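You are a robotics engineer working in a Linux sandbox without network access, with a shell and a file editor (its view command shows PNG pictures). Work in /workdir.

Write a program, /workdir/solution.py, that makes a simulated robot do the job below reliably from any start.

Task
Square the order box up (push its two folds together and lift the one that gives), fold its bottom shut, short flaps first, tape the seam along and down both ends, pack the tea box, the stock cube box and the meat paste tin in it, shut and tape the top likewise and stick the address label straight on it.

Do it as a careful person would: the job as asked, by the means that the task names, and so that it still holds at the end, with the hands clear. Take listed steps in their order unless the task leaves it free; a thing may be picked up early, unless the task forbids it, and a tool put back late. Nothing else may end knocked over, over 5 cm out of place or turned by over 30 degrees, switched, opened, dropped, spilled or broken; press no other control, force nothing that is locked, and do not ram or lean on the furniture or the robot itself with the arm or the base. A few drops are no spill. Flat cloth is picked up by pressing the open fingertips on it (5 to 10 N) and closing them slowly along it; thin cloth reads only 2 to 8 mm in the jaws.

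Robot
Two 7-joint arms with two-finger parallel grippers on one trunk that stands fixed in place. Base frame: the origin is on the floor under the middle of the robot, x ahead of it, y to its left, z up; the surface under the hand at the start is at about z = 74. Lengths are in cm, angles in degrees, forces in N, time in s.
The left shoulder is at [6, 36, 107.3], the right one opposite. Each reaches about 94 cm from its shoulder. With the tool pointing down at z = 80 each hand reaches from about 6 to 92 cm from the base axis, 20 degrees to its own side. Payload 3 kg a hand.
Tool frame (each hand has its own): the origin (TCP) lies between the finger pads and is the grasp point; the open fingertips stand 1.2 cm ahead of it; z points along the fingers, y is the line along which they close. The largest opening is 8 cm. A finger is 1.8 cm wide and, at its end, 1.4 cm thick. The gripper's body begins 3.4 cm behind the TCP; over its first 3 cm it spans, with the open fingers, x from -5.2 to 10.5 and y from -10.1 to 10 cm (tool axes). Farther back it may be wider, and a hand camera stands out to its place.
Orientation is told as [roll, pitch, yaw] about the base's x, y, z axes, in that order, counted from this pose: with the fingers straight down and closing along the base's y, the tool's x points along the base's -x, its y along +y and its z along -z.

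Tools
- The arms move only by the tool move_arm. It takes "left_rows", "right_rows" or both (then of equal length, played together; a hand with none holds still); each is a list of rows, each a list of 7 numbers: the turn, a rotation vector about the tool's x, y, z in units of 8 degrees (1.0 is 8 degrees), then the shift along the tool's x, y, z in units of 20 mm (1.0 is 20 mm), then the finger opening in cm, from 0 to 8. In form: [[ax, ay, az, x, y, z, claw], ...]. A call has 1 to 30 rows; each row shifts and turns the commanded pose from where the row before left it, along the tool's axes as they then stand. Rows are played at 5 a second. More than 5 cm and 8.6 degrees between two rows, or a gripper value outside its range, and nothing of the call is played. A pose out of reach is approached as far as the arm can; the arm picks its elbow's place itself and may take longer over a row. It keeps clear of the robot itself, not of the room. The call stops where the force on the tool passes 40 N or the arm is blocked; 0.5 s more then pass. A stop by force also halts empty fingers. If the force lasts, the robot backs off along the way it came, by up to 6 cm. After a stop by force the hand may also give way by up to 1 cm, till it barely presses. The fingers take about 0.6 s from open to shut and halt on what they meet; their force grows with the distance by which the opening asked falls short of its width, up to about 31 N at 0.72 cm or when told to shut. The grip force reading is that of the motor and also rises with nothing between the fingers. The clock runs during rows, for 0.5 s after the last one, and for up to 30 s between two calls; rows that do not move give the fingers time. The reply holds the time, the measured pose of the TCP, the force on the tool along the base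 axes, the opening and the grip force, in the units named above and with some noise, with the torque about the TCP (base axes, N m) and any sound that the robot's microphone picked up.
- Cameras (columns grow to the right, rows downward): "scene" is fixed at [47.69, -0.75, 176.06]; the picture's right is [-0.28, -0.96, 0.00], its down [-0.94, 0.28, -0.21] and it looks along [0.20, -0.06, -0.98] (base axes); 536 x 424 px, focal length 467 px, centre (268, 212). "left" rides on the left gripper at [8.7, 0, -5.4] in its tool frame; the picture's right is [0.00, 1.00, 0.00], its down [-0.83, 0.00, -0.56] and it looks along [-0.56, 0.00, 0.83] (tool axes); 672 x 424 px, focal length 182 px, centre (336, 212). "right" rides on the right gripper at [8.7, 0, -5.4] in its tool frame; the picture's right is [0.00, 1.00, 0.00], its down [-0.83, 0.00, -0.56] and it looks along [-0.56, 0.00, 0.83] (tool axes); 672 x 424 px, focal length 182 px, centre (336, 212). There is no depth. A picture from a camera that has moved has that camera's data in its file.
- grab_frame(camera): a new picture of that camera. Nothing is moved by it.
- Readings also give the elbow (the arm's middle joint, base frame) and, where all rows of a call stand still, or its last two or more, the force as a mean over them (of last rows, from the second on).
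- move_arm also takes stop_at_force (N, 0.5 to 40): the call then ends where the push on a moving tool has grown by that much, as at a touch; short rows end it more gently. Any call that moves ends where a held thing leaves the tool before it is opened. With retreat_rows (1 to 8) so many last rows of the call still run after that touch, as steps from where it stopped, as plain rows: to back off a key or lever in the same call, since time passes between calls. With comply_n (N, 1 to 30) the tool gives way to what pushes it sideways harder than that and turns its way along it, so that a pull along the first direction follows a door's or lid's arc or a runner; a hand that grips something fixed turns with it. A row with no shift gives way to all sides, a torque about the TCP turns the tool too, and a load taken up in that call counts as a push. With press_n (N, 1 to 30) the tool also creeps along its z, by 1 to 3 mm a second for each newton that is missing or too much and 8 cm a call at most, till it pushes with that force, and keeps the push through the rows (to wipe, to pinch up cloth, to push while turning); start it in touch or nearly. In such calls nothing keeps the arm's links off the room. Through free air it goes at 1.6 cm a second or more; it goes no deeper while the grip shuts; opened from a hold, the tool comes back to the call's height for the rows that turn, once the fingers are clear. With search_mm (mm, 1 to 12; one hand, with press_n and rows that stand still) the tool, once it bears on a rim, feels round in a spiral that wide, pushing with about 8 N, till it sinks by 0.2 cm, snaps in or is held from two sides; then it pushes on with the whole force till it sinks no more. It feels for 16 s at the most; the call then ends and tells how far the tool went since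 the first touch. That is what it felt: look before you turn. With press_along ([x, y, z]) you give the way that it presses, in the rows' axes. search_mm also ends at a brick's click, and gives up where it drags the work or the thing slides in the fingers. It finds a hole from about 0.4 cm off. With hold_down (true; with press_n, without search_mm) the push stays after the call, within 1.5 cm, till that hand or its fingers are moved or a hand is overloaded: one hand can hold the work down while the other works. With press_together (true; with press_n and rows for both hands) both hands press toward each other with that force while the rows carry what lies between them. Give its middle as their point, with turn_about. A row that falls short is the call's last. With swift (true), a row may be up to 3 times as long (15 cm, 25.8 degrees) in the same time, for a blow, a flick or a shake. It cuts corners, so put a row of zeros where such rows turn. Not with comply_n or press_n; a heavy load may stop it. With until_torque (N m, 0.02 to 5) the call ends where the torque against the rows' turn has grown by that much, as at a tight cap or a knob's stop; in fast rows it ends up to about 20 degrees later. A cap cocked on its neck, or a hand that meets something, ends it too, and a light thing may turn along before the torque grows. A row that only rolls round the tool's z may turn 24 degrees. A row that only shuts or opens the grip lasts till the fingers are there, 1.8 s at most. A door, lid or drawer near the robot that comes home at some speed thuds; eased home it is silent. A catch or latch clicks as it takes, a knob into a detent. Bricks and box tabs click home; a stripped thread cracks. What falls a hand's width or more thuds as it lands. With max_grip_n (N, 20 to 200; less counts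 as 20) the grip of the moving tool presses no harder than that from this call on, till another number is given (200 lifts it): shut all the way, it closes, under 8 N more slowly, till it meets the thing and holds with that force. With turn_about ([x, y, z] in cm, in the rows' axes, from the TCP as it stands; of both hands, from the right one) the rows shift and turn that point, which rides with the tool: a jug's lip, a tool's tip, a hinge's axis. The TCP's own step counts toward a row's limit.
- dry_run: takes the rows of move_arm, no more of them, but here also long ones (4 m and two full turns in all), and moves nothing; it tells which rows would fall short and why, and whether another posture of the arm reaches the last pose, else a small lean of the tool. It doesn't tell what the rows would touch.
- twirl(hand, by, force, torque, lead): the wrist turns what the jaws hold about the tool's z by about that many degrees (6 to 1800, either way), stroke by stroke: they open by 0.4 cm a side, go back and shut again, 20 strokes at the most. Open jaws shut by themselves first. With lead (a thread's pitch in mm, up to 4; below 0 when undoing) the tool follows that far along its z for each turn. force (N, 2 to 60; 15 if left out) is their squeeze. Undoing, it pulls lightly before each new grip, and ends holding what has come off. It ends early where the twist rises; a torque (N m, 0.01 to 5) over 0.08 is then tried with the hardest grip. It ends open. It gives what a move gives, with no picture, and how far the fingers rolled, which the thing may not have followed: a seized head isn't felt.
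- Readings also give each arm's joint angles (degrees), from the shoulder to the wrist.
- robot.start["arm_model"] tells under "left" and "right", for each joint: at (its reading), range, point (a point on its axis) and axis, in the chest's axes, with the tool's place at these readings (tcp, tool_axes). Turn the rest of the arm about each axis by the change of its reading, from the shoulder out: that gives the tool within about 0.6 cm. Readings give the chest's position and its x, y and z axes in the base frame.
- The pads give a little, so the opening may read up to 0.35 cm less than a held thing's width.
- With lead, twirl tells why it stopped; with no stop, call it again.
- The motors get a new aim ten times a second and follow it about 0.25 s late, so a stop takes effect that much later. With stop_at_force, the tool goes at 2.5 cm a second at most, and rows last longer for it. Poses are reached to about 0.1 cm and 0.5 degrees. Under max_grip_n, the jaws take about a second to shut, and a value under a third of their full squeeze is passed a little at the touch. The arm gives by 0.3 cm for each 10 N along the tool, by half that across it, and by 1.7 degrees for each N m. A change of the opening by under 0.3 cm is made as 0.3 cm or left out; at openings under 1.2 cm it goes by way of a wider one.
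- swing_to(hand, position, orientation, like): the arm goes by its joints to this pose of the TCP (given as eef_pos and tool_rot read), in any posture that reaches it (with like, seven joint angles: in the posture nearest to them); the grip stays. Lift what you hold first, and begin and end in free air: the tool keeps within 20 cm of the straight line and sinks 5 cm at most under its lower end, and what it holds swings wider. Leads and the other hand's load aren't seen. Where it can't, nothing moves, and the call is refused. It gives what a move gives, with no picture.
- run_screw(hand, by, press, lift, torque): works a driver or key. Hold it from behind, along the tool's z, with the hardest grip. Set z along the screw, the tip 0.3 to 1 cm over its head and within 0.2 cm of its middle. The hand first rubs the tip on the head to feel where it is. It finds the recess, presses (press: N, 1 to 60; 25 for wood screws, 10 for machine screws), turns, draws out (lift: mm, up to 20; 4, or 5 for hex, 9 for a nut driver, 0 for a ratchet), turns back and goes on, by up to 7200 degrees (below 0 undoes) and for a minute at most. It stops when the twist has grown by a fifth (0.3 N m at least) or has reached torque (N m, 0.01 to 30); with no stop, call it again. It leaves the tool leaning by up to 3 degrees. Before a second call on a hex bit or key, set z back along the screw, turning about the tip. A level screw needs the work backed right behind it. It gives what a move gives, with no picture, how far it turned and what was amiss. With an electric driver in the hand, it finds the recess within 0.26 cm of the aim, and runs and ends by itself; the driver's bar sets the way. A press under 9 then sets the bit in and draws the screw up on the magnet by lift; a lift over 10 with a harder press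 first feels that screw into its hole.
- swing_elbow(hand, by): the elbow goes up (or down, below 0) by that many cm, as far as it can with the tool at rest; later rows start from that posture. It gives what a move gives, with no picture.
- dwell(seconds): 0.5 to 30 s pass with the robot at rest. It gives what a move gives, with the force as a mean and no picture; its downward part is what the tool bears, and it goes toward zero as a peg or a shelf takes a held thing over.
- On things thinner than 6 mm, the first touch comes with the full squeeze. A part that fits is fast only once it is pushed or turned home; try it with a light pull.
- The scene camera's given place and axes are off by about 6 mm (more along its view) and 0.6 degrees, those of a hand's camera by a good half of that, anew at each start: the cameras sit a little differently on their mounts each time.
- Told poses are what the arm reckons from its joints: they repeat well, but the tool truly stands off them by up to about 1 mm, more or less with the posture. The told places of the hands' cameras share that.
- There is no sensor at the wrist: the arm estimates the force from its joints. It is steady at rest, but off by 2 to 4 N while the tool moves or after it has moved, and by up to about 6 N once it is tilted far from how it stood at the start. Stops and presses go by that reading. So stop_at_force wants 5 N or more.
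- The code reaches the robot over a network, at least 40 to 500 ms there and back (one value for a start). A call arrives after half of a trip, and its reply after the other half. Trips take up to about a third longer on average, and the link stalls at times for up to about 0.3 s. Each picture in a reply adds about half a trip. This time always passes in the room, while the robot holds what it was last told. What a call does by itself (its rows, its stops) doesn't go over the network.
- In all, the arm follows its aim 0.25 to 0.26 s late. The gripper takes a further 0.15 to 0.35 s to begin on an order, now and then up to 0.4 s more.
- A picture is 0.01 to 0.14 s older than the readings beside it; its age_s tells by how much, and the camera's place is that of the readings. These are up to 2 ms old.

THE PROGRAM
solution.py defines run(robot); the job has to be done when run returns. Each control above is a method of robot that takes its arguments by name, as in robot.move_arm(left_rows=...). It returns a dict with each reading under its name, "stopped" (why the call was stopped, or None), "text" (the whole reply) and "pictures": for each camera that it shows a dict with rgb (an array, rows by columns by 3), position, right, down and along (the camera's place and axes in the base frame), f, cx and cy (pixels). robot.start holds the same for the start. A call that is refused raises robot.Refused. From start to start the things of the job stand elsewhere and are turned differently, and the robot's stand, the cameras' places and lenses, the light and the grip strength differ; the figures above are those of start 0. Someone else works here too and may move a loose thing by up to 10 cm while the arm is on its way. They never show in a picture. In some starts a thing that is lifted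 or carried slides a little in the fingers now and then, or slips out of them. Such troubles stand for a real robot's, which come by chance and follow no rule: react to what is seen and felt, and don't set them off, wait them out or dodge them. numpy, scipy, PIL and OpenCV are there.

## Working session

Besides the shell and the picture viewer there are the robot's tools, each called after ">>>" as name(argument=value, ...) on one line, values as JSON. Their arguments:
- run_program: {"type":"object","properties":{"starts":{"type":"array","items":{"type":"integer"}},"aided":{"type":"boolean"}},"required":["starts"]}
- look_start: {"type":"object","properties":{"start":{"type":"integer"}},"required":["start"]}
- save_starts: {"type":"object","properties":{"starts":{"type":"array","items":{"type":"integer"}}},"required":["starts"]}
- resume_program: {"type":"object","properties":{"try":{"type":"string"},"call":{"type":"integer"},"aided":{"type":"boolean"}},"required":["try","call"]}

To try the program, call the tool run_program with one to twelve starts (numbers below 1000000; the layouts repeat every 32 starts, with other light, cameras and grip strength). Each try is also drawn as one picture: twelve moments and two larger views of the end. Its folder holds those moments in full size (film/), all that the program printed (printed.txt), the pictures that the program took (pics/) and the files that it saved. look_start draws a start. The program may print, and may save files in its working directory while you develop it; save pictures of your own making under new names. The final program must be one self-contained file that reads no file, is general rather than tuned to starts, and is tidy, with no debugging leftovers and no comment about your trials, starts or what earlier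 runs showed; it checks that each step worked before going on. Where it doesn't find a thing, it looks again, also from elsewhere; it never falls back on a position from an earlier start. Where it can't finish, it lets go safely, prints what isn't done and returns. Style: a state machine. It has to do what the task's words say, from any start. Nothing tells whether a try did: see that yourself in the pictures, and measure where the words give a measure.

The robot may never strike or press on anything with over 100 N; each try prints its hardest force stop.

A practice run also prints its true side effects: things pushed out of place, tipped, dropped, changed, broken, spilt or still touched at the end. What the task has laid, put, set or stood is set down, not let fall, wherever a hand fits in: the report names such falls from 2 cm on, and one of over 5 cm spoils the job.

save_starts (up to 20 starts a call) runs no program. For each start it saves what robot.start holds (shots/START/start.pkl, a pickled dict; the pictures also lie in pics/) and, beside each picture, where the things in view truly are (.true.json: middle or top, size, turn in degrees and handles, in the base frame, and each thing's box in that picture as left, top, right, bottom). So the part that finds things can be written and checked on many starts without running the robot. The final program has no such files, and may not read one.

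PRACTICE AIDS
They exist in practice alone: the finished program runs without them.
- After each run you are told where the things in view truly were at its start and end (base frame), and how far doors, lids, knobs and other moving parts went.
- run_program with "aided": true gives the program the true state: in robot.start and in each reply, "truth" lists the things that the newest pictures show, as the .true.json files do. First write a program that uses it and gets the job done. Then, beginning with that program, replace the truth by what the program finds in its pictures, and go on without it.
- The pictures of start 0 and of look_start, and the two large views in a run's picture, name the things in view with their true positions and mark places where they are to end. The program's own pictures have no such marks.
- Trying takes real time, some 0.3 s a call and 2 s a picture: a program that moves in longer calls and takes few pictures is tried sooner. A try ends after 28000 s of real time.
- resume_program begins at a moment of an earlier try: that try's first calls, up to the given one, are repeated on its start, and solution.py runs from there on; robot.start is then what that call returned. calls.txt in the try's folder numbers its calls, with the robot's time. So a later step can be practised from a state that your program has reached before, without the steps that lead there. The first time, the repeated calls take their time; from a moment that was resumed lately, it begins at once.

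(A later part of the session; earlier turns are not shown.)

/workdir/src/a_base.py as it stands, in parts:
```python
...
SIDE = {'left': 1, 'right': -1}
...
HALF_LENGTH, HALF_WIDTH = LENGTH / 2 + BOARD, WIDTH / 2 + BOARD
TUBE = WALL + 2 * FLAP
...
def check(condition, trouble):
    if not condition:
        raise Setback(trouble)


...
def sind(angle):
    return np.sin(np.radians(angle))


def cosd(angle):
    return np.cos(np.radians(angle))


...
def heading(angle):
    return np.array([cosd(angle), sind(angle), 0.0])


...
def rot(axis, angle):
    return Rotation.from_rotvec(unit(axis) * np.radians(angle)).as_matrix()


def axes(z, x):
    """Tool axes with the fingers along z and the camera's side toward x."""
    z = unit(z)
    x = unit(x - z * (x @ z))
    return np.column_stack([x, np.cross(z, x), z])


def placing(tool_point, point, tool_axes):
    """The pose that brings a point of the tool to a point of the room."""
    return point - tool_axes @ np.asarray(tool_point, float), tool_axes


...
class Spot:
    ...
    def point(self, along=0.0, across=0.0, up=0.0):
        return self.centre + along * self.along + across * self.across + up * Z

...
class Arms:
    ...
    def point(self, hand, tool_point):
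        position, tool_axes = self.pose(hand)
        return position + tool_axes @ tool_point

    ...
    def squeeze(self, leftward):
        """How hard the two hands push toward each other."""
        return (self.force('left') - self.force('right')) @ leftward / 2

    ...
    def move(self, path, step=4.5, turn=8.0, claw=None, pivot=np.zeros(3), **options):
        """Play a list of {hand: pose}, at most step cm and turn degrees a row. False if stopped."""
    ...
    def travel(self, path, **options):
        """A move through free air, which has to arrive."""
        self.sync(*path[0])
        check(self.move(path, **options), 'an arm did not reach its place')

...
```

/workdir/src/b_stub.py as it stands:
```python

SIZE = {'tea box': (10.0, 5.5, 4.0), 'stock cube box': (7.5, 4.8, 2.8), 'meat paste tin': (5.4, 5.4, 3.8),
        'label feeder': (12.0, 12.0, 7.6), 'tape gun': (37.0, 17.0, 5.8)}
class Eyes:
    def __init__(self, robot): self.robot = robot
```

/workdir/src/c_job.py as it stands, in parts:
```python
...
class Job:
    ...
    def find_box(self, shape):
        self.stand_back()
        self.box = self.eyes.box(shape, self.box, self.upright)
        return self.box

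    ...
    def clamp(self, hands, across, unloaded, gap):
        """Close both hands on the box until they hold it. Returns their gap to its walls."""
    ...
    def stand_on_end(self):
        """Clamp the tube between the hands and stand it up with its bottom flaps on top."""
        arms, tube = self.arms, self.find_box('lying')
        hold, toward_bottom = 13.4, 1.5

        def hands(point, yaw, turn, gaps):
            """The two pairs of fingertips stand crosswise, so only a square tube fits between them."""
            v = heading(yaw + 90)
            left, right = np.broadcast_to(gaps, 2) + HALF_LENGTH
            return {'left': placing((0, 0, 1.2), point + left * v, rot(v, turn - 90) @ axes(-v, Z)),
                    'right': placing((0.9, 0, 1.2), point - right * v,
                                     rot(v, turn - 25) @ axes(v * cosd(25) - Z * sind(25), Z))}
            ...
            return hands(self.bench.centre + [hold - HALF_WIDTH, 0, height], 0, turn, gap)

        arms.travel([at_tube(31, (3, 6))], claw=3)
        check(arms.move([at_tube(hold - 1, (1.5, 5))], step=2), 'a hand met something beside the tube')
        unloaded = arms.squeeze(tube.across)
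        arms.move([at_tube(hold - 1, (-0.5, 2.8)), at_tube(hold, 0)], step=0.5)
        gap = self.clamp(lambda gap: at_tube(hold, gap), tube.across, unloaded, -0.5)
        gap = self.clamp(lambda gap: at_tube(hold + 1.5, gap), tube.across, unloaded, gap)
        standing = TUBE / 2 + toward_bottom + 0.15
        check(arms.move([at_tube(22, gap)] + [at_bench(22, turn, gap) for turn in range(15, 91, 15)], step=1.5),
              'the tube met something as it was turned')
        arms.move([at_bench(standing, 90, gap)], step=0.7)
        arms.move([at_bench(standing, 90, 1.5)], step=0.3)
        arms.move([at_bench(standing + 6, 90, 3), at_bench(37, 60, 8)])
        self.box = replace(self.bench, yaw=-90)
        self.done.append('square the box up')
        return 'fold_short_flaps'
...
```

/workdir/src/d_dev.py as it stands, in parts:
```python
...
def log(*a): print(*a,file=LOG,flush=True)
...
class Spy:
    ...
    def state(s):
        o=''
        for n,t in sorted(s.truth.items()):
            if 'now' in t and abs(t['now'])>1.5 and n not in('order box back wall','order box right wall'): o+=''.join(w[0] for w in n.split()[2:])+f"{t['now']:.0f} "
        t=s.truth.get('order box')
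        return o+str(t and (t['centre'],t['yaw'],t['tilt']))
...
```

```bash
cd /workdir && cat src/d_dev.py && cat mk.py && cat zoom.py && cat lay.py
```

```text
# ================= development harness =================
import pickle, json, base64, traceback
LOG=open('log.txt','w')
def log(*a): print(*a,file=LOG,flush=True)
def r1(v,n=1): return str(np.round(np.asarray(v,float),n).tolist()).replace(', ',',')
class Spy:
    def __init__(s,r,n=0):
        s.r=r; s.start=r.start; s.Refused=r.Refused; s.n=n; s.truth={}; s.npic=0; s.shots=[]; s.note(r.start); s.clock=r.start.get('clock',0); s.tag=''
    def note(s,o):
        for x in o.get('truth') or []: s.truth[x['name']]=x
    def __getattr__(s,k):
        f=getattr(s.r,k)
        def g(**kw):
            s.n+=1; o=f(**kw); s.note(o); s.clock=o.get('clock',s.clock)
            if k=='move_arm':
                t=f"{s.n} t{s.clock:.0f}"
                for h in SIDE:
                    if h+'_rows' in kw: t+=f" {h[0]}{r1(np.array(o[h+'_eef_pos'])-[0,0,74])} F{np.round(o[h+'_wrist_force']).astype(int).tolist()} w{o[h+'_width']:.2f}".replace(', ',',')+(f" q{np.round(o[h+'_joint angles']).astype(int).tolist()}".replace(', ',',') if JOINTS or o['stopped'] and 'changed by' not in o['stopped'] else '')
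                ex=[l for l in o['text'].split('\n') if not l.startswith(('left','right','chest','clock','stop'))]
                st=o['stopped'] or ''
                log(t,'TOUCH' if 'changed by as much' in st else st[:200],' | '.join(ex)[:200])
            elif k=='grab_frame':
                p=o['pictures'][kw['camera']]; s.npic+=1
                s.shots.append(dict(n=s.n,cam=kw['camera'],tag=s.tag,truth=o.get('truth'),**{a:np.array(p[a]) for a in ('position','right','down','along','f','cx','cy')}))
                pickle.dump(s.shots,open('shots.pkl','wb'))
            elif k=='dry_run': log(s.n,'dry',o['text'][:150])
            return o
        return g
    def state(s):
        o=''
        for n,t in sorted(s.truth.items()):
            if 'now' in t and abs(t['now'])>1.5 and n not in('order box back wall','order box right wall'): o+=''.join(w[0] for w in n.split()[2:])+f"{t['now']:.0f} "
        t=s.truth.get('order box')
        return o+str(t and (t['centre'],t['yaw'],t['tilt']))
def true_box(T,shape,near):
    t=T['order box']; c=np.array(t['centre'])
    if shape=='flat':
        a=t['yaw']+90; return Spot(*(c-8.5*heading(a+90))[:2],a)
    if shape=='lying':
        a=t['yaw']+90; return Spot(*(c-8.85*cosd(T['order box left wall']['now'])*heading(a+90))[:2],a)
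    l,r,k=[np.array(T[f'order box {n} wall']['centre']) for n in ('left','right','back')]
    a=near.yaw+wrap(bearing(l-r)-near.yaw,180)
    return Spot(*((l+r)/2)[:2],a)
def true_thing(T,name):
    if name=='tape gun':
        t=T['red tape gun']; return Spot(*(np.array(t['handles'][0])+6.1*heading(t['yaw']))[:2],t['yaw'])
    t=T[name]; return Spot(*t['centre'][:2],t['yaw'])
class TrueEyes(Eyes):
    def box(s,shape,near,upright):
        s.robot.tag=f'box:{shape}:{int(upright)}'
        for h in SIDE: s.robot.grab_frame(camera=h)
        b=true_box(s.robot.truth,shape,near); log('   BOX',shape,r1([b.x,b.y,b.yaw]),s.robot.state()); return b
    def thing(s,name,hands):
        s.robot.tag='thing:'+name
        if len(hands)==1: s.robot.grab_frame(camera=list(hands)[0])
        s.robot.truth.setdefault('red tape gun',dict(centre=[0,0,0],handles=[[61.8,-56.9,76.9]],yaw=16,tilt=0))
        t=s.robot.truth['red tape gun' if name=='tape gun' else name]; log('   THING',name,t['centre'],t['yaw'],t['tilt'])
        return true_thing(s.robot.truth,name)
class DevJob(Job):
    def step(s,state):
        spy=s.arms.robot
        d={k:v for k,v in s.__dict__.items() if k not in('arms','eyes')}
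        e={k:v for k,v in s.eyes.__dict__.items() if k!='robot' and k!='arms'}
        blob=plain(dict(state=state,job=d,eyes=e,claw=s.arms.claw,aim=s.arms.aim,reading={k:v for k,v in s.arms.reading.items() if k not in('pictures','truth','arm_model')},truth=spy.truth,n=spy.n))
        pickle.dump(blob,open(f'state_{spy.n}.pkl','wb'))
        log(f'== {state} call {spy.n} t{spy.clock:.0f}')
        if state in STOP and s.started: raise SystemExit
        s.started=True
        try: return super().step(state)
        except Setback as e:
            log('SETBACK',e)
            if HALT: print('SETBACK',state,e); raise SystemExit
            raise
def plain(x):
    if isinstance(x,Spot): return ('Spot',x.x,x.y,x.yaw)
    if isinstance(x,dict): return {k:plain(v) for k,v in x.items()}
    return x
def unplain(x):
    if isinstance(x,tuple) and len(x)==4 and isinstance(x[0],str) and x[0]=='Spot': return Spot(*x[1:])
    if isinstance(x,dict): return {k:unplain(v) for k,v in x.items()}
    return x
def run(robot):
    B=unplain(pickle.loads(base64.b64decode(RESUME))) if RESUME else None
    spy=Spy(robot,B['n'] if B else 0)
    if B: spy.start=B['reading']; spy.truth={**B['truth'],**spy.truth}
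    job=DevJob(spy)
    if TRUE: job.eyes.__class__=TrueEyes
    if B:
        job.__dict__.update(B['job']); job.eyes.__dict__.update(B['eyes']); job.arms.claw=B['claw']; job.arms.aim=B['aim']
    job.started=False
    try:
        if 'experiment' in globals(): experiment(job,spy)
        else: job.run(*([B['state']] if B else []))
    except SystemExit: pass
    except Exception: print(traceback.format_exc()[-900:])
    log('END',spy.state())
import sys,argparse,base64,glob,os
p=argparse.ArgumentParser(); p.add_argument('-r',nargs=2); p.add_argument('--stop',default=''); p.add_argument('--final',action='store_true'); p.add_argument('--see',action='store_true'); p.add_argument('--go',action='store_true'); p.add_argument('-j',action='store_true'); p.add_argument('-e')
a=p.parse_args(); S='/workdir/src/'
vis='b_vision.py' if os.path.exists(S+'b_vision.py') else 'b_stub.py'
s=''.join(open(S+f).read() for f in ('a_base.py',vis,'c_job.py'))
if not a.final:
    R=''
    if a.r:
        d=glob.glob(f'/workdir/runs/{int(a.r[0]):03d}_*')[0]; R=base64.b64encode(open(f'{d}/state_{a.r[1]}.pkl','rb').read()).decode(); print(d,a.r[1])
    s+=f"\nRESUME={R!r}; STOP={a.stop.split(',')!r}; TRUE={not a.see}; HALT={not a.go}; JOINTS={a.j}\n"+open(S+'d_dev.py').read()
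    if a.e: s+=open(a.e).read()
open('/workdir/solution.py','w').write(s); compile(s,'solution.py','exec')
import sys
from PIL import Image
# zoom.py out scale file[:l,t,r,b] ...
out=sys.argv[1]; sc=float(sys.argv[2]); ims=[]
for a in sys.argv[3:]:
    f,_,c=a.partition(':'); im=Image.open(f).convert('RGB')
    if c: im=im.crop(tuple(int(x) for x in c.split(',')))
    ims.append(im.resize((int(im.width*sc),int(im.height*sc)),Image.LANCZOS))
w=max(i.width for i in ims); h=max(i.height for i in ims)
nc=max(1,min(len(ims),1700//w)); nr=-(-len(ims)//nc)
W=Image.new('RGB',(w*nc,h*nr))
for k,i in enumerate(ims): W.paste(i,((k%nc)*w,(k//nc)*h))
W.save(out)
import pickle,numpy as np,json
def layout(k):
    T={}
    for c in ('scene','left','right'):
        d=json.load(open(f'/workdir/shots/{k}/pics/000_{c}.true.json'))
        for x in (d if isinstance(d,list) else d.get('things',d)): T[x['name']]=x
    if 'order box' in T: t=T['order box']; a=t['yaw']+90; c=np.array(t['centre'][:2]); off=-8.5
    else:
        t=T['order box left wall']; a=np.degrees(np.arctan2(-t['axis'][1],-t['axis'][0])); c=np.array(t['centre'][:2]); off=-12
    r=np.radians(a); u=np.array([np.cos(r),np.sin(r)]); v=np.array([-u[1],u[0]])
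    return T,c+off*v,a,u,v
if __name__=='__main__':
  for k in range(32):
    T,M,a,u,v=layout(k)
    o=f"{k:2d} M({M[0]:.0f},{M[1]:3.0f}) a{a:3.0f}"
    for n in ('tea box','label feeder','stock cube box','meat paste tin','red tape gun','order box leaflet'):
        if n in T: d=np.array(T[n]['centre'][:2])-M; o+=f" {n.split()[-1 if 'leaf' in n else 0][:2]}({d@u:3.0f},{d@v:3.0f})"
    print(o)
```

```bash
cd /workdir; ls runs/035_start2 runs/035_start2/film runs/034_start2; cat runs/035_start2/log.txt; cat runs/034_start2/log.txt
```

```text
runs/034_start2:
calls.txt
film
film.png
log.txt
pics
printed.txt
shots.pkl
solution.py

runs/035_start2:
calls.txt
film
film.png
log.txt
pics
printed.txt
shots.pkl
solution.py

runs/035_start2/film:
00_34s.png
01_34s.png
02_39s.png
03_39s.png
04_39s.png
05_46s.png
06_46s.png
07_51s.png
08_51s.png
09_51s.png
10_54s.png
11_54s.png
16 t39 l[55.8,12.7,39.1] F[0,0,0] w8.00 r[55.8,-31.3,39.0] F[2,-1,1] w8.00  
       lw64 ([68.2, -6.8, 74.2], -78.0, 0)
   BOX lying [69.0,-10.6,12.0] lw64 ([68.2, -6.8, 74.2], -78.0, 0)
20 t43 l[64.1,5.3,31.0] F[1,0,0] w2.96 r[71.8,-30.3,30.6] F[5,1,2] w2.96  
       lw64 ([68.2, -6.8, 74.2], -78.0, 0)
22 t46 l[64.4,3.8,12.3] F[0,0,0] w2.96 r[71.4,-29.4,11.9] F[4,1,2] w2.96  
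       lw64 ([68.2, -6.8, 74.2], -78.0, 0)
24 t49 l[64.6,2.4,13.3] F[1,3,-2] w2.96 r[70.4,-24.6,13.0] F[5,-3,2] w2.96  
       lw80 ([69.1, -9.4, 74.9], -76.0, 3)
26 t50 l[64.8,1.8,13.3] F[1,3,-1] w2.96 r[70.3,-24.0,13.0] F[5,-2,2] w2.96  
       lw67 ([69.2, -9.1, 77.1], -75.0, 14)
28 t51 l[64.8,1.6,13.3] F[1,3,-1] w2.96 r[70.3,-23.8,13.0] F[5,-2,2] w2.96  
       lw64 ([69.2, -9.1, 77.5], -74.0, 16)
30 t52 l[64.9,1.4,13.3] F[1,4,-1] w2.96 r[70.2,-23.6,13.0] F[6,-3,2] w2.96  
       lw62 ([69.2, -9.2, 78.0], -74.0, 18)
32 t53 l[64.9,1.2,13.4] F[1,3,-1] w2.96 r[70.2,-23.4,13.0] F[6,-2,1] w2.96  
       lw60 ([69.1, -9.2, 78.4], -75.0, 20)
34 t54 l[65.0,1.0,13.4] F[1,3,-2] w2.96 r[70.2,-23.2,13.0] F[5,-2,1] w2.96  
       lw58 ([69.2, -9.3, 78.7], -74.0, 22)
END lw58 ([69.2, -9.3, 78.7], -74.0, 22)
16 t39 l[55.8,12.7,39.1] F[0,0,0] w8.00 r[55.8,-31.3,39.0] F[2,-1,1] w8.00  
       lw64 ([68.2, -6.8, 74.2], -78.0, 0)
   BOX lying [69.0,-10.6,12.0] lw64 ([68.2, -6.8, 74.2], -78.0, 0)
20 t43 l[64.5,5.7,27.7] F[0,0,0] w4.99 r[72.1,-30.2,27.7] F[5,0,2] w4.99  
       lw64 ([68.2, -6.8, 74.2], -78.0, 0)
22 t46 l[64.8,4.2,11.1] F[0,0,0] w4.99 r[71.8,-29.2,11.2] F[4,1,3] w4.99  
       lw64 ([68.2, -6.8, 74.2], -78.0, 0)
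24 t49 l[65.1,2.8,12.2] F[0,3,-1] w4.99 r[70.8,-24.4,12.2] F[6,-3,2] w4.99  
       lw76 ([67.4, -8.5, 74.6], -70.0, 2)
26 t50 l[65.2,2.4,12.2] F[-1,6,0] w4.99 r[70.8,-24.1,12.2] F[6,-6,2] w4.99  
       lw69 ([67.6, -8.4, 75.8], -69.0, 8)
28 t51 l[65.3,2.4,12.2] F[-1,8,1] w4.99 r[70.7,-24.1,12.3] F[7,-7,2] w4.99  
       bbf2 lw69 ([67.6, -8.4, 75.8], -69.0, 8)
30 t52 l[65.3,2.4,12.2] F[-2,9,1] w4.99 r[70.7,-24.1,12.3] F[7,-8,3] w4.99  
       bbf2 lw69 ([67.6, -8.4, 75.8], -69.0, 8)
32 t54 l[65.3,2.1,13.7] F[0,4,0] w4.99 r[70.7,-23.8,13.8] F[7,-4,0] w4.99  
       bbf2 lw65 ([67.5, -8.2, 76.6], -69.0, 11)
34 t54 l[65.3,2.1,13.7] F[-1,5,0] w4.99 r[70.7,-23.8,13.8] F[8,-6,1] w4.99  
       bbf2 lw65 ([67.5, -8.2, 76.6], -69.0, 12)
36 t56 l[65.4,2.1,13.7] F[-1,6,1] w4.99 r[70.7,-23.8,13.8] F[8,-8,2] w4.99  
       bbf2 lw65 ([67.5, -8.2, 76.6], -69.0, 12)
38 t56 l[65.3,2.1,13.8] F[-2,7,1] w4.99 r[70.7,-23.8,13.8] F[8,-8,2] w4.99  
       bbf2 lw65 ([67.5, -8.2, 76.6], -69.0, 12)
40 t57 l[65.4,2.1,13.7] F[-2,8,2] w4.99 r[70.7,-23.8,13.8] F[8,-9,2] w4.99  
       bbf3 lw64 ([67.5, -8.2, 76.7], -69.0, 12)
42 t59 l[65.4,1.6,21.1] F[1,1,0] w4.99 r[70.6,-23.2,21.2] F[3,2,1] w4.99  
       bbf2 lw67 ([65.5, -5.4, 74.2], -76.0, 0)
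44 t61 l[65.7,6.2,21.2] F[0,-1,0] w4.99 r[65.7,-19.2,21.1] F[5,2,1] w4.99  
       bbf2 lw64 ([65.5, -5.4, 74.2], -76.0, 0)
46 t62 l[65.7,6.3,21.1] F[1,-1,0] w4.99 r[65.6,-19.1,21.1] F[5,2,2] w4.99  
       bbf2 lw64 ([65.5, -5.4, 74.2], -76.0, 0)
48 t63 l[65.6,6.2,21.1] F[2,0,1] w4.99 r[65.5,-19.1,21.2] F[5,2,2] w4.99  
       bbf2 lw64 ([65.5, -5.4, 74.2], -76.0, 0)
50 t64 l[65.5,6.3,21.1] F[2,0,1] w4.99 r[65.5,-19.0,21.2] F[2,2,0] w4.99  
       bbf2 lw64 ([65.5, -5.4, 74.2], -76.0, 0)
52 t66 l[65.5,6.2,21.1] F[2,0,0] w4.99 r[65.4,-19.1,21.2] F[3,1,3] w4.99  
       bbf2 lw59 ([64.9, -4.2, 74.2], -76.0, 0)
54 t67 l[65.4,6.3,21.3] F[2,0,0] w4.99 r[65.4,-19.0,21.3] F[3,2,2] w4.99  
       bbf2 lw48 ([63.8, -1.2, 74.2], -80.0, 0)
END bbf2 lw48 ([63.8, -1.2, 74.2], -80.0, 0)
```

View /workdir/runs/035_start2/film.png

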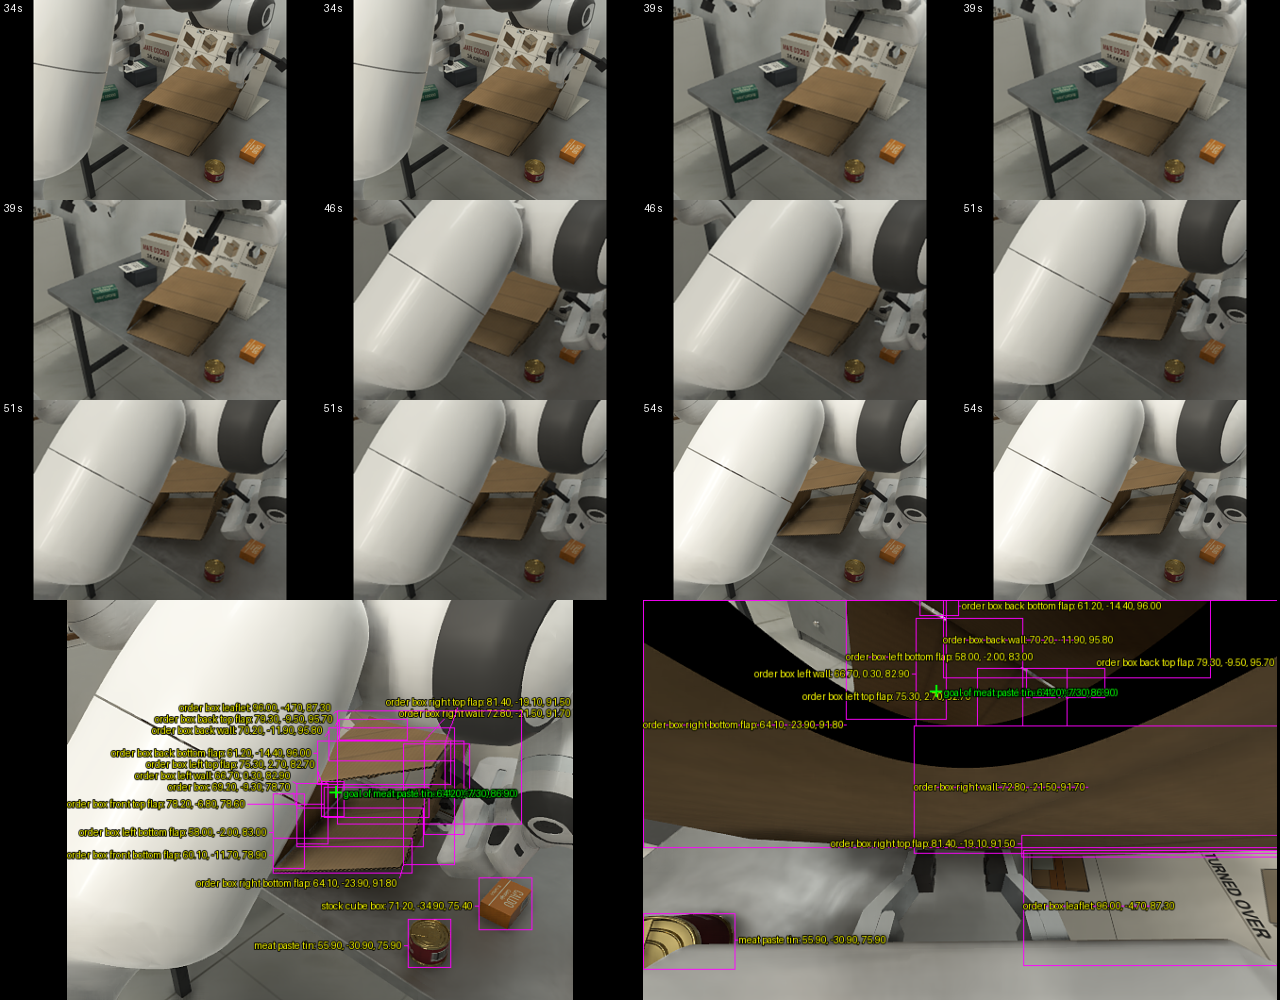

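```bash
cd /workdir && ls runs/035_start2/pics; cat runs/019_start2/printed.txt | head -60; grep -n "def clamp\|def stand\|def turn" -A28 runs/019_start2/solution.py | head -120
```

```text
025_left.json
025_left.png
026_left.json
026_left.png
027_right.json
027_right.png
029_left.json
029_left.png
032_left.json
032_left.png
034_left.json
034_left.png
036_left.json
036_left.png
039_left.json
039_left.png
041_left.json
041_left.png
043_left.json
043_left.png
045_left.json
045_left.png
dict_keys(['stopped', 'text', 'every row is in reach', 'truth', 'pictures']) every row is in reach
   q l [20, 14, 2, 104, -1, 62, -56]
   q r [-5, 22, 15, 86, -6, 72, -92]
33 l[65.2,9.0,99.5] F[1,0,0] w4.0 
36 r[73.5,-29.7,99.6] F[5,1,1] w4.0 
   q l [-12, 21, 27, 121, 105, 52, 0]
   q r [-21, 42, 12, 85, 64, 90, 17]
   beside t38 F [1 1 1] [4 1 3]     lw65  ([68.3, -6.8, 74.2], -78.0, 0)
   q l [-9, 44, 25, 112, 107, 52, -17]
   q r [-18, 60, 10, 78, 64, 86, 7]
   touch t41 F [-1  6  0] [ 6 -4  5]     lw83  ([68.8, -9.1, 74.2], -77.0, 0)
   clamp t42 F [-3 12  1] [ 6 -9  6]     lw88  ([69.1, -10.0, 74.2], -77.0, 0)
   lift t44 F [ 0  8 -2] [ 6 -6 -1]     lw90  ([69.2, -10.4, 83.5], -78.0, 1)
   turned t49 F [2 9 0] [ 6 -8  2]     lw90  ([58.7, -10.3, 94.0], -91.0, 91)
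   q l [-4, 48, 20, 89, 72, 75, 104]
   q r [-15, 45, 9, 90, 65, 94, 100]
   stood t51 F [2 9 0] [ 4 -8  6]     lw91  ([58.7, -10.4, 87.7], -91.0, 90)
   released t54 F [ 1 -1  0] [5 2 2]     lw90  ([58.6, -10.3, 87.6], -91.0, 90)
   up t56 F [1 0 0] [4 2 1]     lw90  ([58.6, -10.3, 87.6], -91.0, 90)
```

```bash
cd /workdir && ls runs/035_start2/pics runs/034_start2/pics | head -60; cat kin.py; cat k2.py | head -60
```

```text
runs/034_start2/pics:
025_left.json
025_left.png
026_left.json
026_left.png
027_right.json
027_right.png
029_left.json
029_left.png
032_left.json
032_left.png
034_left.json
034_left.png
036_left.json
036_left.png
039_left.json
039_left.png
041_left.json
041_left.png
043_left.json
043_left.png
045_left.json
045_left.png
047_left.json
047_left.png
050_left.json
050_left.png
052_left.json
052_left.png
054_left.json
054_left.png
056_left.json
056_left.png
059_left.json
059_left.png
061_left.json
061_left.png
063_left.json
063_left.png
065_left.json
065_left.png
067_left.json
067_left.png

runs/035_start2/pics:
025_left.json
025_left.png
026_left.json
026_left.png
027_right.json
027_right.png
029_left.json
029_left.png
032_left.json
032_left.png
034_left.json
034_left.png
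036_left.json
036_left.png
039_left.json
import pickle,numpy as np
from scipy.spatial.transform import Rotation as Rot
from scipy.optimize import least_squares
exec(open('/workdir/lib1.py').read())
S=pickle.load(open('/workdir/shots/2/start.pkl','rb'))
class Arm:
    def __init__(s,h):
        m=S['arm_model'][h]; s.at=np.array(m['at']); s.lo,s.hi=np.array(m['range']).T; s.pt=np.array(m['point'])+[0,0,107.3]; s.ax=np.array(m['axis']); s.ax/=np.linalg.norm(s.ax,axis=1)[:,None]
        s.tcp=np.array(m['tcp'])+[0,0,107.3]; s.R=R0.copy(); s.h=h
    def fk(s,q,jac=False):
        R=np.eye(3); t=np.zeros(3); P=[]; A=[]
        for i in range(7):
            P.append(R@s.pt[i]+t); A.append(R@s.ax[i])
            Q=Rot.from_rotvec(s.ax[i]*np.radians(q[i]-s.at[i])).as_matrix()
            t=t+R@(s.pt[i]-Q@s.pt[i]); R=R@Q
        p=R@s.tcp+t; P=np.array(P); A=np.array(A)
        if jac: return p,R@s.R,np.vstack([np.cross(A,p-P).T,20*A.T]),P
        return p,R@s.R
    def ik(s,pose,q,n=60,null=.15):
        q=np.array(q,float); mid=(s.lo+s.hi)/2; half=(s.hi-s.lo)/2
        for i in range(n):
            p,R,J,P=s.fk(q,True); e=np.r_[pose[0]-p,20*Rot.from_matrix(pose[1]@R.T).as_rotvec()]
            Ji=J.T@np.linalg.inv(J@J.T+.5*np.eye(6)); x=(q-mid)/half
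            d=Ji@e+(np.eye(7)-Ji@J)@(-null*x**5)*(i<n-8)
            d*=min(1,.25/np.abs(d).max()); q=np.clip(q+np.degrees(d),s.lo,s.hi)
        return q,np.linalg.norm(e)
    def margin(s,q): return np.minimum(q-s.lo,s.hi-q).min()
ARM={h:Arm(h) for h in HANDS}
def track(h,poses,q):
    out=[]
    for P in poses:
        q,e=ARM[h].ik(P,q,30); out.append((q.round().astype(int).tolist(),round(e,1)))
    return out
if __name__=='__main__':
    print(ARM['right'].fk([-20, 59, 13, 24, 11, 123, 5])[0])
    for Mx,My,yaw in ((67,-6,0),(67,-6,-15),(62,-6,0),(67,-14,-10),(72,-10,-20)):
        M=np.array([Mx,My,74.]); e=head(yaw); l=np.cross(Z,e); print(Mx,My,yaw)
        G=lambda x,z,t: at(M+x*e+z*Z,rot(l,-t)@frame(l,x=Z),[-19.2,-3.3,0])
        path=[G(15,22,0),G(13.6,12.5,0),G(12,20,0),G(0,20,0),G(-12,20,0),G(-13.6,18,30),G(-13.6,15,60),G(-13.6,12,70),G(-13.6,12,35)]
        for r in track('right',path,[-12,44,9,94,83,89,42])[1::2]: print('   ',r)
from kin import *
A=ARM['right']
def slack(pose,q):
    d=unit(pose[0]-np.array([6,-36,107.3]))
    for s in np.arange(-8,16,1.):
        q,e=A.ik((pose[0]+s*d,pose[1]),q,25,null=0.02)
        if e>.1: return s-1
    return 16
for Mx,My,yaw in ((64,-7,0),(64,-7,-10),(64,-7,-20),(62,-7,-10),(62,0,-10),(64,0,-15),(64,-15,-10),(67,-6,0),(60,0,-10)):
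    M=np.array([Mx,My,74.]); e=head(yaw); l=np.cross(Z,e)
    G=lambda x,z,t: at(M+x*e+z*Z,rot(l,-t)@frame(l,x=Z),[-17.25,-3.3,0])
    R=frame(-Z,x=-l*cosd(28)+e*sind(28)); ty=-np.sign(R[:,1]@e)
    f=lambda z,lean: at(M+z*Z+13.5*e-2*l,rot(l,lean)@R,[0,ty*5.4,1.2])
    print(Mx,My,yaw,'gun',slack(G(12.7,20.2,0),[-12,44,9,94,83,89,42]),slack(G(15,13.5,0),[-12,44,9,94,83,89,42]),'flap',[slack(f(z,ln),[19,58,2,66,-3,56,-87]) for z,ln in ((21,0),(16,0),(16,8))])
```

```bash
cd /workdir && cat > e.py <<'EOF'
def experiment(job,spy):
    arms=job.arms; tube=job.find_box('lying')
    hold, tb = 11.5, 1.5
    def hands(point,yaw,turn,gaps):
        v=heading(yaw+90); left,right=np.broadcast_to(gaps,2)+HALF_LENGTH
        return {'left': placing((0,0,1.2),point+left*v,rot(v,turn-90)@axes(-v,Z)),
                'right': placing((0.9,0,1.2),point-right*v,rot(v,turn-25)@axes(v*cosd(12)-Z*sind(12),Z))}
    at=lambda h,g: hands(tube.point(-tb,0,h),tube.yaw,0,g)
    def look(c='right'):
        spy.grab_frame(camera=c); log('     ',spy.state())
    arms.travel([at(31,(3,6))],claw=3)
    arms.move([at(hold-1,(1.5,5))],step=2); look('left')
    for h,g in ((hold-1,(-0.5,2.8)),(hold-.5,(-.25,1.4)),(hold,0.3),(hold,0),(hold,-.2),(hold,-.4),(hold,-.6)):
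        arms.move([at(h,g)],step=.4); look(); look('left')
EOF
python mk.py -r 32 15 -e e.py
```

```text
/workdir/runs/032_start2 15
```

>>> resume_program(try="runs/032_start2", call=15, aided=true)

```text
start 2: the program ran to its end; ended at 57 s after 27 calls; force stops 0; side effects: order box right is still touched; order box left is still touched; picture: runs/037_start2/film.png
truly, at the start (base frame, cm): order box middle [66.0, 3.9, 74.2], turned -78.0 degrees; tea box middle [62.3, 26.2, 76.0], turned -25.0 degrees; order box inside top [61.6, 3.0, 82.8], turned -78.0 degrees; stock cube box middle [71.2, -34.9, 75.4], turned -179.0 degrees; meat paste tin middle [55.9, -30.9, 75.9], turned -151.0 degrees; address label middle [80.3, 27.4, 81.5], turned -104.0 degrees; order box left wall middle [65.3, 7.3, 74.9], turned to 2.0 degrees (shut 90.0, open 0.0); order box left bottom flap middle [56.5, 5.5, 74.9], turned to 0.0 degrees (shut 90.0, open 0.0); order box left top flap middle [74.1, 9.1, 74.9], turned to 0.0 degrees (shut 90.0, open 0.0); order box back bottom flap middle [60.2, -14.7, 75.2], turned to 0.0 degrees (shut 90.0, open 0.0); order box right bottom flap middle [61.3, -18.0, 74.5], turned to -0.0 degrees (shut 90.0, open 0.0); label feeder middle [82.8, 26.7, 77.7], turned -104.0 degrees; order box back wall middle [69.4, -12.8, 75.2], turned to 178.0 degrees (shut 90.0, open 0.0); order box front bottom flap middle [56.8, 2.0, 74.2], turned to 0.0 degrees (shut 90.0, open 0.0); order box right wall middle [70.1, -16.2, 74.5], turned to 2.0 degrees (shut 90.0, open 0.0); order box front top flap middle [75.2, 5.7, 74.2], turned to 0.0 degrees (shut 90.0, open 0.0)
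truly, at the end (base frame, cm): order box middle [69.0, -9.6, 74.2], turned -78.0 degrees; order box inside top [64.6, -10.5, 82.8], turned -78.0 degrees; stock cube box middle [71.2, -34.9, 75.4], turned -179.0 degrees; meat paste tin middle [55.9, -30.9, 75.9], turned -151.0 degrees; order box left wall middle [66.6, 1.6, 82.9], turned to 85.4 degrees (shut 90.0, open 0.0); order box right wall middle [71.7, -22.2, 82.8], turned to 85.3 degrees (shut 90.0, open 0.0); order box left bottom flap middle [57.8, -0.3, 82.9], turned to 0.0 degrees (shut 90.0, open 0.0); order box right bottom flap middle [62.9, -24.1, 82.8], turned to -0.0 degrees (shut 90.0, open 0.0); order box left top flap middle [75.4, 3.5, 82.9], turned to 0.0 degrees (shut 90.0, open 0.0); order box right top flap middle [80.5, -20.3, 82.8], turned to -0.0 degrees (shut 90.0, open 0.0); order box back wall middle [69.3, -10.9, 91.5], turned to 94.7 degrees (shut 90.0, open 0.0); order box back bottom flap middle [60.1, -12.9, 91.5], turned to 0.0 degrees (shut 90.0, open 0.0); order box back top flap middle [78.4, -9.0, 91.5], turned to 0.0 degrees (shut 90.0, open 0.0); order box front bottom flap middle [59.8, -11.6, 74.2], turned to 0.1 degrees (shut 90.0, open 0.0); order box front top flap middle [78.1, -7.6, 74.2], turned to 0.0 degrees (shut 90.0, open 0.0); order box leaflet middle [96.0, -4.7, 87.3], turned -92.0 degrees
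truly, parts that move: order box left wall turns from 90 (shut) to 0 (open) degrees: 2 at the start, 2 to 85.4 on the way, 85.4 at the end; order box left bottom flap turns from 90 (shut) to 0 (open) degrees: 0 at the start, 0 to 0 on the way, 0 at the end; order box left top flap turns from 90 (shut) to 0 (open) degrees: 0 at the start, 0 to 0 on the way, 0 at the end; order box back bottom flap turns from 90 (shut) to 0 (open) degrees: 0 at the start, 0 to 0 on the way, 0 at the end; order box right bottom flap turns from 90 (shut) to 0 (open) degrees: -0 at the start, -0 to -0 on the way, -0 at the end; order box back wall turns from 90 (shut) to 0 (open) degrees: 178 at the start, 94.7 to 178 on the way, 94.7 at the end; order box front bottom flap turns from 90 (shut) to 0 (open) degrees: 0 at the start, 0 to 0.1 on the way, 0.1 at the end; order box right wall turns from 90 (shut) to 0 (open) degrees: 2 at the start, 2 to 85.3 on the way, 85.3 at the end
```

```bash
cd /workdir && cat runs/037_start2/log.txt; python zoom.py v/a.png 0.8 $(ls runs/037_start2/pics/*right.png | tail -4)
```

```text
16 t39 l[55.8,12.7,39.1] F[0,0,0] w8.00 r[55.8,-31.3,39.0] F[2,-1,1] w8.00  
   BOX lying [69.0,-10.6,12.0] lw64 ([68.2, -6.8, 74.2], -78.0, 0)
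19 t44 l[64.0,5.3,31.0] F[1,0,0] w2.96 r[71.8,-30.1,30.4] F[6,1,2] w2.96  
20 t47 l[64.4,3.8,10.5] F[2,1,0] w2.96 r[71.4,-29.2,9.8] F[4,2,2] w2.96  
      lw64 ([68.2, -6.8, 74.2], -78.0, 0)
22 t49 l[64.8,2.0,10.4] F[0,5,1] w2.92 r[71.1,-27.2,10.0] F[5,-4,3] w2.96  
      lw60 ([68.2, -6.9, 74.2], -78.0, 0)
      lw60 ([68.2, -6.9, 74.2], -78.0, 0)
25 t50 l[64.7,2.4,10.8] F[0,9,0] w2.92 r[70.8,-26.0,10.5] F[6,-7,4] w2.96  
      lw66 ([68.3, -7.2, 74.2], -78.0, 0)
      lw66 ([68.3, -7.2, 74.2], -78.0, 0)
28 t52 l[64.6,2.8,11.3] F[1,6,-1] w2.96 r[70.6,-24.8,11.0] F[6,-4,4] w3.00  
      lw77 ([68.5, -8.2, 74.2], -78.0, 0)
      lw77 ([68.5, -8.2, 74.2], -78.0, 0)
31 t53 l[64.6,2.8,11.3] F[-1,10,0] w2.92 r[70.5,-24.6,11.2] F[7,-7,6] w3.00  
      lw79 ([68.6, -8.6, 74.2], -78.0, 0)
      lw79 ([68.6, -8.6, 74.2], -78.0, 0)
34 t54 l[64.7,2.7,11.3] F[-1,11,1] w2.92 r[70.6,-24.5,11.2] F[8,-8,7] w3.00  
      lw82 ([68.8, -9.0, 74.2], -78.0, 0)
      lw82 ([68.8, -9.0, 74.2], -78.0, 0)
37 t55 l[64.7,2.7,11.3] F[-2,14,2] w2.92 r[70.5,-24.5,11.2] F[8,-11,8] w3.00  
      lw82 ([68.8, -9.0, 74.2], -78.0, 0)
      lw82 ([68.8, -9.0, 74.2], -78.0, 0)
40 t56 l[64.8,2.6,11.4] F[-1,16,2] w2.92 r[70.5,-24.4,11.3] F[9,-12,9] w3.04  
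      lw85 ([69.0, -9.6, 74.2], -78.0, 0)
      lw85 ([69.0, -9.6, 74.2], -78.0, 0)
END lw85 ([69.0, -9.6, 74.2], -78.0, 0)
```

View /workdir/v/a.png

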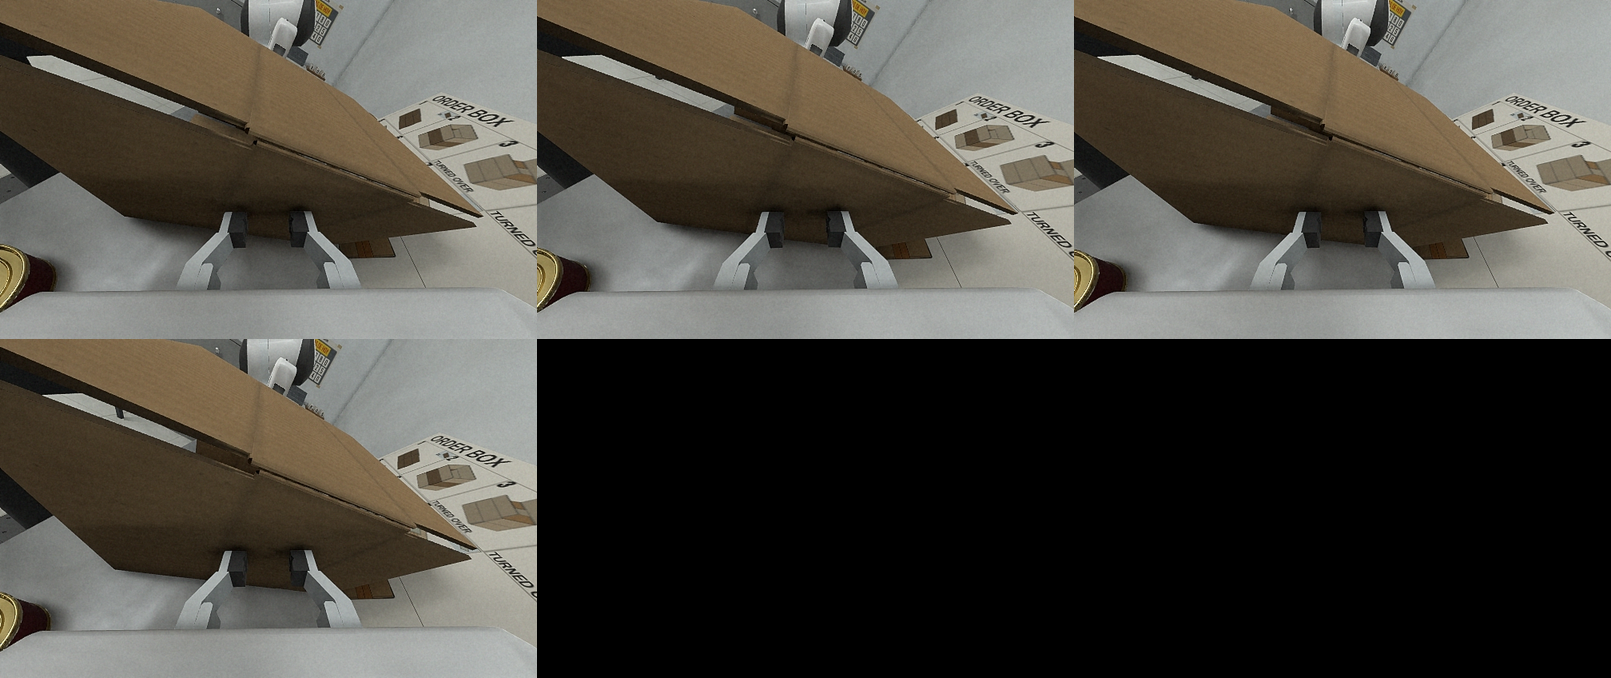

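```bash
cd /workdir && python - <<'EOF'
s=open('src/c_job.py').read()
a=s.index("        hold, toward_bottom = 13.4, 1.5"); b=s.index("        standing = TUBE / 2")
s=s[:a]+'''        hold, toward_bottom = 12.0, 1.2

        def hands(point, yaw, turn, gaps):
            """The two pairs of fingertips stand at an angle, so only a square tube fits between them."""
            poses = {}
            for (hand, side), roll, gap in zip(SIDE.items(), (-55, -25), np.broadcast_to(gaps, 2)):
                v = heading(yaw + 90)
                poses[hand] = placing((0.9, 0, 1.2), point + side * (HALF_LENGTH + gap) * v,
                                      rot(v, turn + roll) @ axes(-side * v * cosd(12) - Z * sind(12), Z))
            return poses

        def at_tube(height, gaps):
            return hands(tube.point(-toward_bottom, 0, height), tube.yaw, 0, gaps)

        def at_bench(height, turn, gap):
            return hands(self.bench.centre + [hold - HALF_WIDTH, 0, height], 0, turn, gap)

        arms.travel([at_tube(29, (3, 6))], claw=4.5)
        check(arms.move([at_tube(hold - 1.3, (2, 5))], step=2), 'a hand met something beside the tube')
        unloaded = arms.squeeze(tube.across)
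        arms.move([at_tube(hold - 1.3, (0.3, 2)), at_tube(hold - 0.4, (0, 0.8)), at_tube(hold, -0.2)], step=0.4)
        gap = self.clamp(lambda gap: at_tube(hold + 0.3, gap), tube.across, unloaded, -0.4)
        gap = self.clamp(lambda gap: at_tube(hold + 1.5, gap), tube.across, unloaded, gap)
'''+s[b:]
open('src/c_job.py','w').write(s)
EOF
python mk.py -r 32 15 --stop tape
```

```text
/workdir/runs/032_start2 15
```

>>> resume_program(try="runs/032_start2", call=15, aided=true)

```text
start 2: the program ran to its end; ended at 126 s after 41 calls; force stops 0; side effects: none; picture: runs/038_start2/film.png
truly, at the start (base frame, cm): order box middle [66.0, 3.9, 74.2], turned -78.0 degrees; tea box middle [62.3, 26.2, 76.0], turned -25.0 degrees; order box inside top [61.6, 3.0, 82.8], turned -78.0 degrees; stock cube box middle [71.2, -34.9, 75.4], turned -179.0 degrees; meat paste tin middle [55.9, -30.9, 75.9], turned -151.0 degrees; address label middle [80.3, 27.4, 81.5], turned -104.0 degrees; order box left wall middle [65.3, 7.3, 74.9], turned to 2.0 degrees (shut 90.0, open 0.0); order box left bottom flap middle [56.5, 5.5, 74.9], turned to 0.0 degrees (shut 90.0, open 0.0); order box left top flap middle [74.1, 9.1, 74.9], turned to 0.0 degrees (shut 90.0, open 0.0); order box back bottom flap middle [60.2, -14.7, 75.2], turned to 0.0 degrees (shut 90.0, open 0.0); order box right bottom flap middle [61.3, -18.0, 74.5], turned to -0.0 degrees (shut 90.0, open 0.0); label feeder middle [82.8, 26.7, 77.7], turned -104.0 degrees; order box back wall middle [69.4, -12.8, 75.2], turned to 178.0 degrees (shut 90.0, open 0.0); order box front bottom flap middle [56.8, 2.0, 74.2], turned to 0.0 degrees (shut 90.0, open 0.0); order box right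 wall middle [70.1, -16.2, 74.5], turned to 2.0 degrees (shut 90.0, open 0.0); order box front top flap middle [75.2, 5.7, 74.2], turned to 0.0 degrees (shut 90.0, open 0.0)
truly, at the end (base frame, cm): order box middle [59.7, -15.0, 87.6], turned -12.0 degrees; tea box middle [62.3, 26.2, 76.0], turned -25.0 degrees; order box inside top [61.5, -6.5, 92.1], turned -12.0 degrees; stock cube box middle [71.2, -34.9, 75.4], turned -179.0 degrees; meat paste tin middle [55.9, -30.9, 75.9], turned -151.0 degrees; address label middle [80.3, 27.4, 81.5], turned -104.0 degrees; order box front bottom flap middle [60.3, -12.1, 95.8], turned to 44.4 degrees (shut 90.0, open 0.0); order box back bottom flap middle [63.3, -1.1, 95.8], turned to 44.2 degrees (shut 90.0, open 0.0); order box left bottom flap middle [54.1, -5.1, 92.4], turned to 89.4 degrees (shut 90.0, open 0.0); order box right bottom flap middle [69.5, -8.1, 92.2], turned to 91.1 degrees (shut 90.0, open 0.0); order box back wall middle [64.0, 1.8, 87.6], turned to 92.3 degrees (shut 90.0, open 0.0); order box left wall middle [49.9, -4.0, 87.6], turned to 87.7 degrees (shut 90.0, open 0.0); order box right wall middle [73.7, -9.2, 87.6], turned to 87.7 degrees (shut 90.0, open 0.0); order box back top flap middle [64.0, 1.8, 78.3], turned to 0.3 degrees (shut 90.0, open 0.0); order box front top flap middle [59.7, -14.9, 78.3], turned to 1.0 degrees (shut 90.0, open 0.0); order box left top flap middle [49.9, -4.0, 78.7], turned to 0.0 degrees (shut 90.0, open 0.0)
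truly, parts that move: order box left wall turns from 90 (shut) to 0 (open) degrees: 2 at the start, 2 to 93.1 on the way, 87.7 at the end; order box left bottom flap turns from 90 (shut) to 0 (open) degrees: 0 at the start, 0 to 155.5 on the way, 89.4 at the end; order box left top flap turns from 90 (shut) to 0 (open) degrees: 0 at the start, 0 to 0 on the way, 0 at the end; order box back bottom flap turns from 90 (shut) to 0 (open) degrees: 0 at the start, 0 to 89.4 on the way, 44.2 at the end; order box right bottom flap turns from 90 (shut) to 0 (open) degrees: -0 at the start, -0 to 159.3 on the way, 91.1 at the end; order box back wall turns from 90 (shut) to 0 (open) degrees: 178 at the start, 86.9 to 178 on the way, 92.3 at the end; order box front bottom flap turns from 90 (shut) to 0 (open) degrees: 0 at the start, 0 to 89.7 on the way, 44.4 at the end; order box right wall turns from 90 (shut) to 0 (open) degrees: 2 at the start, 2 to 93.1 on the way, 87.7 at the end
```

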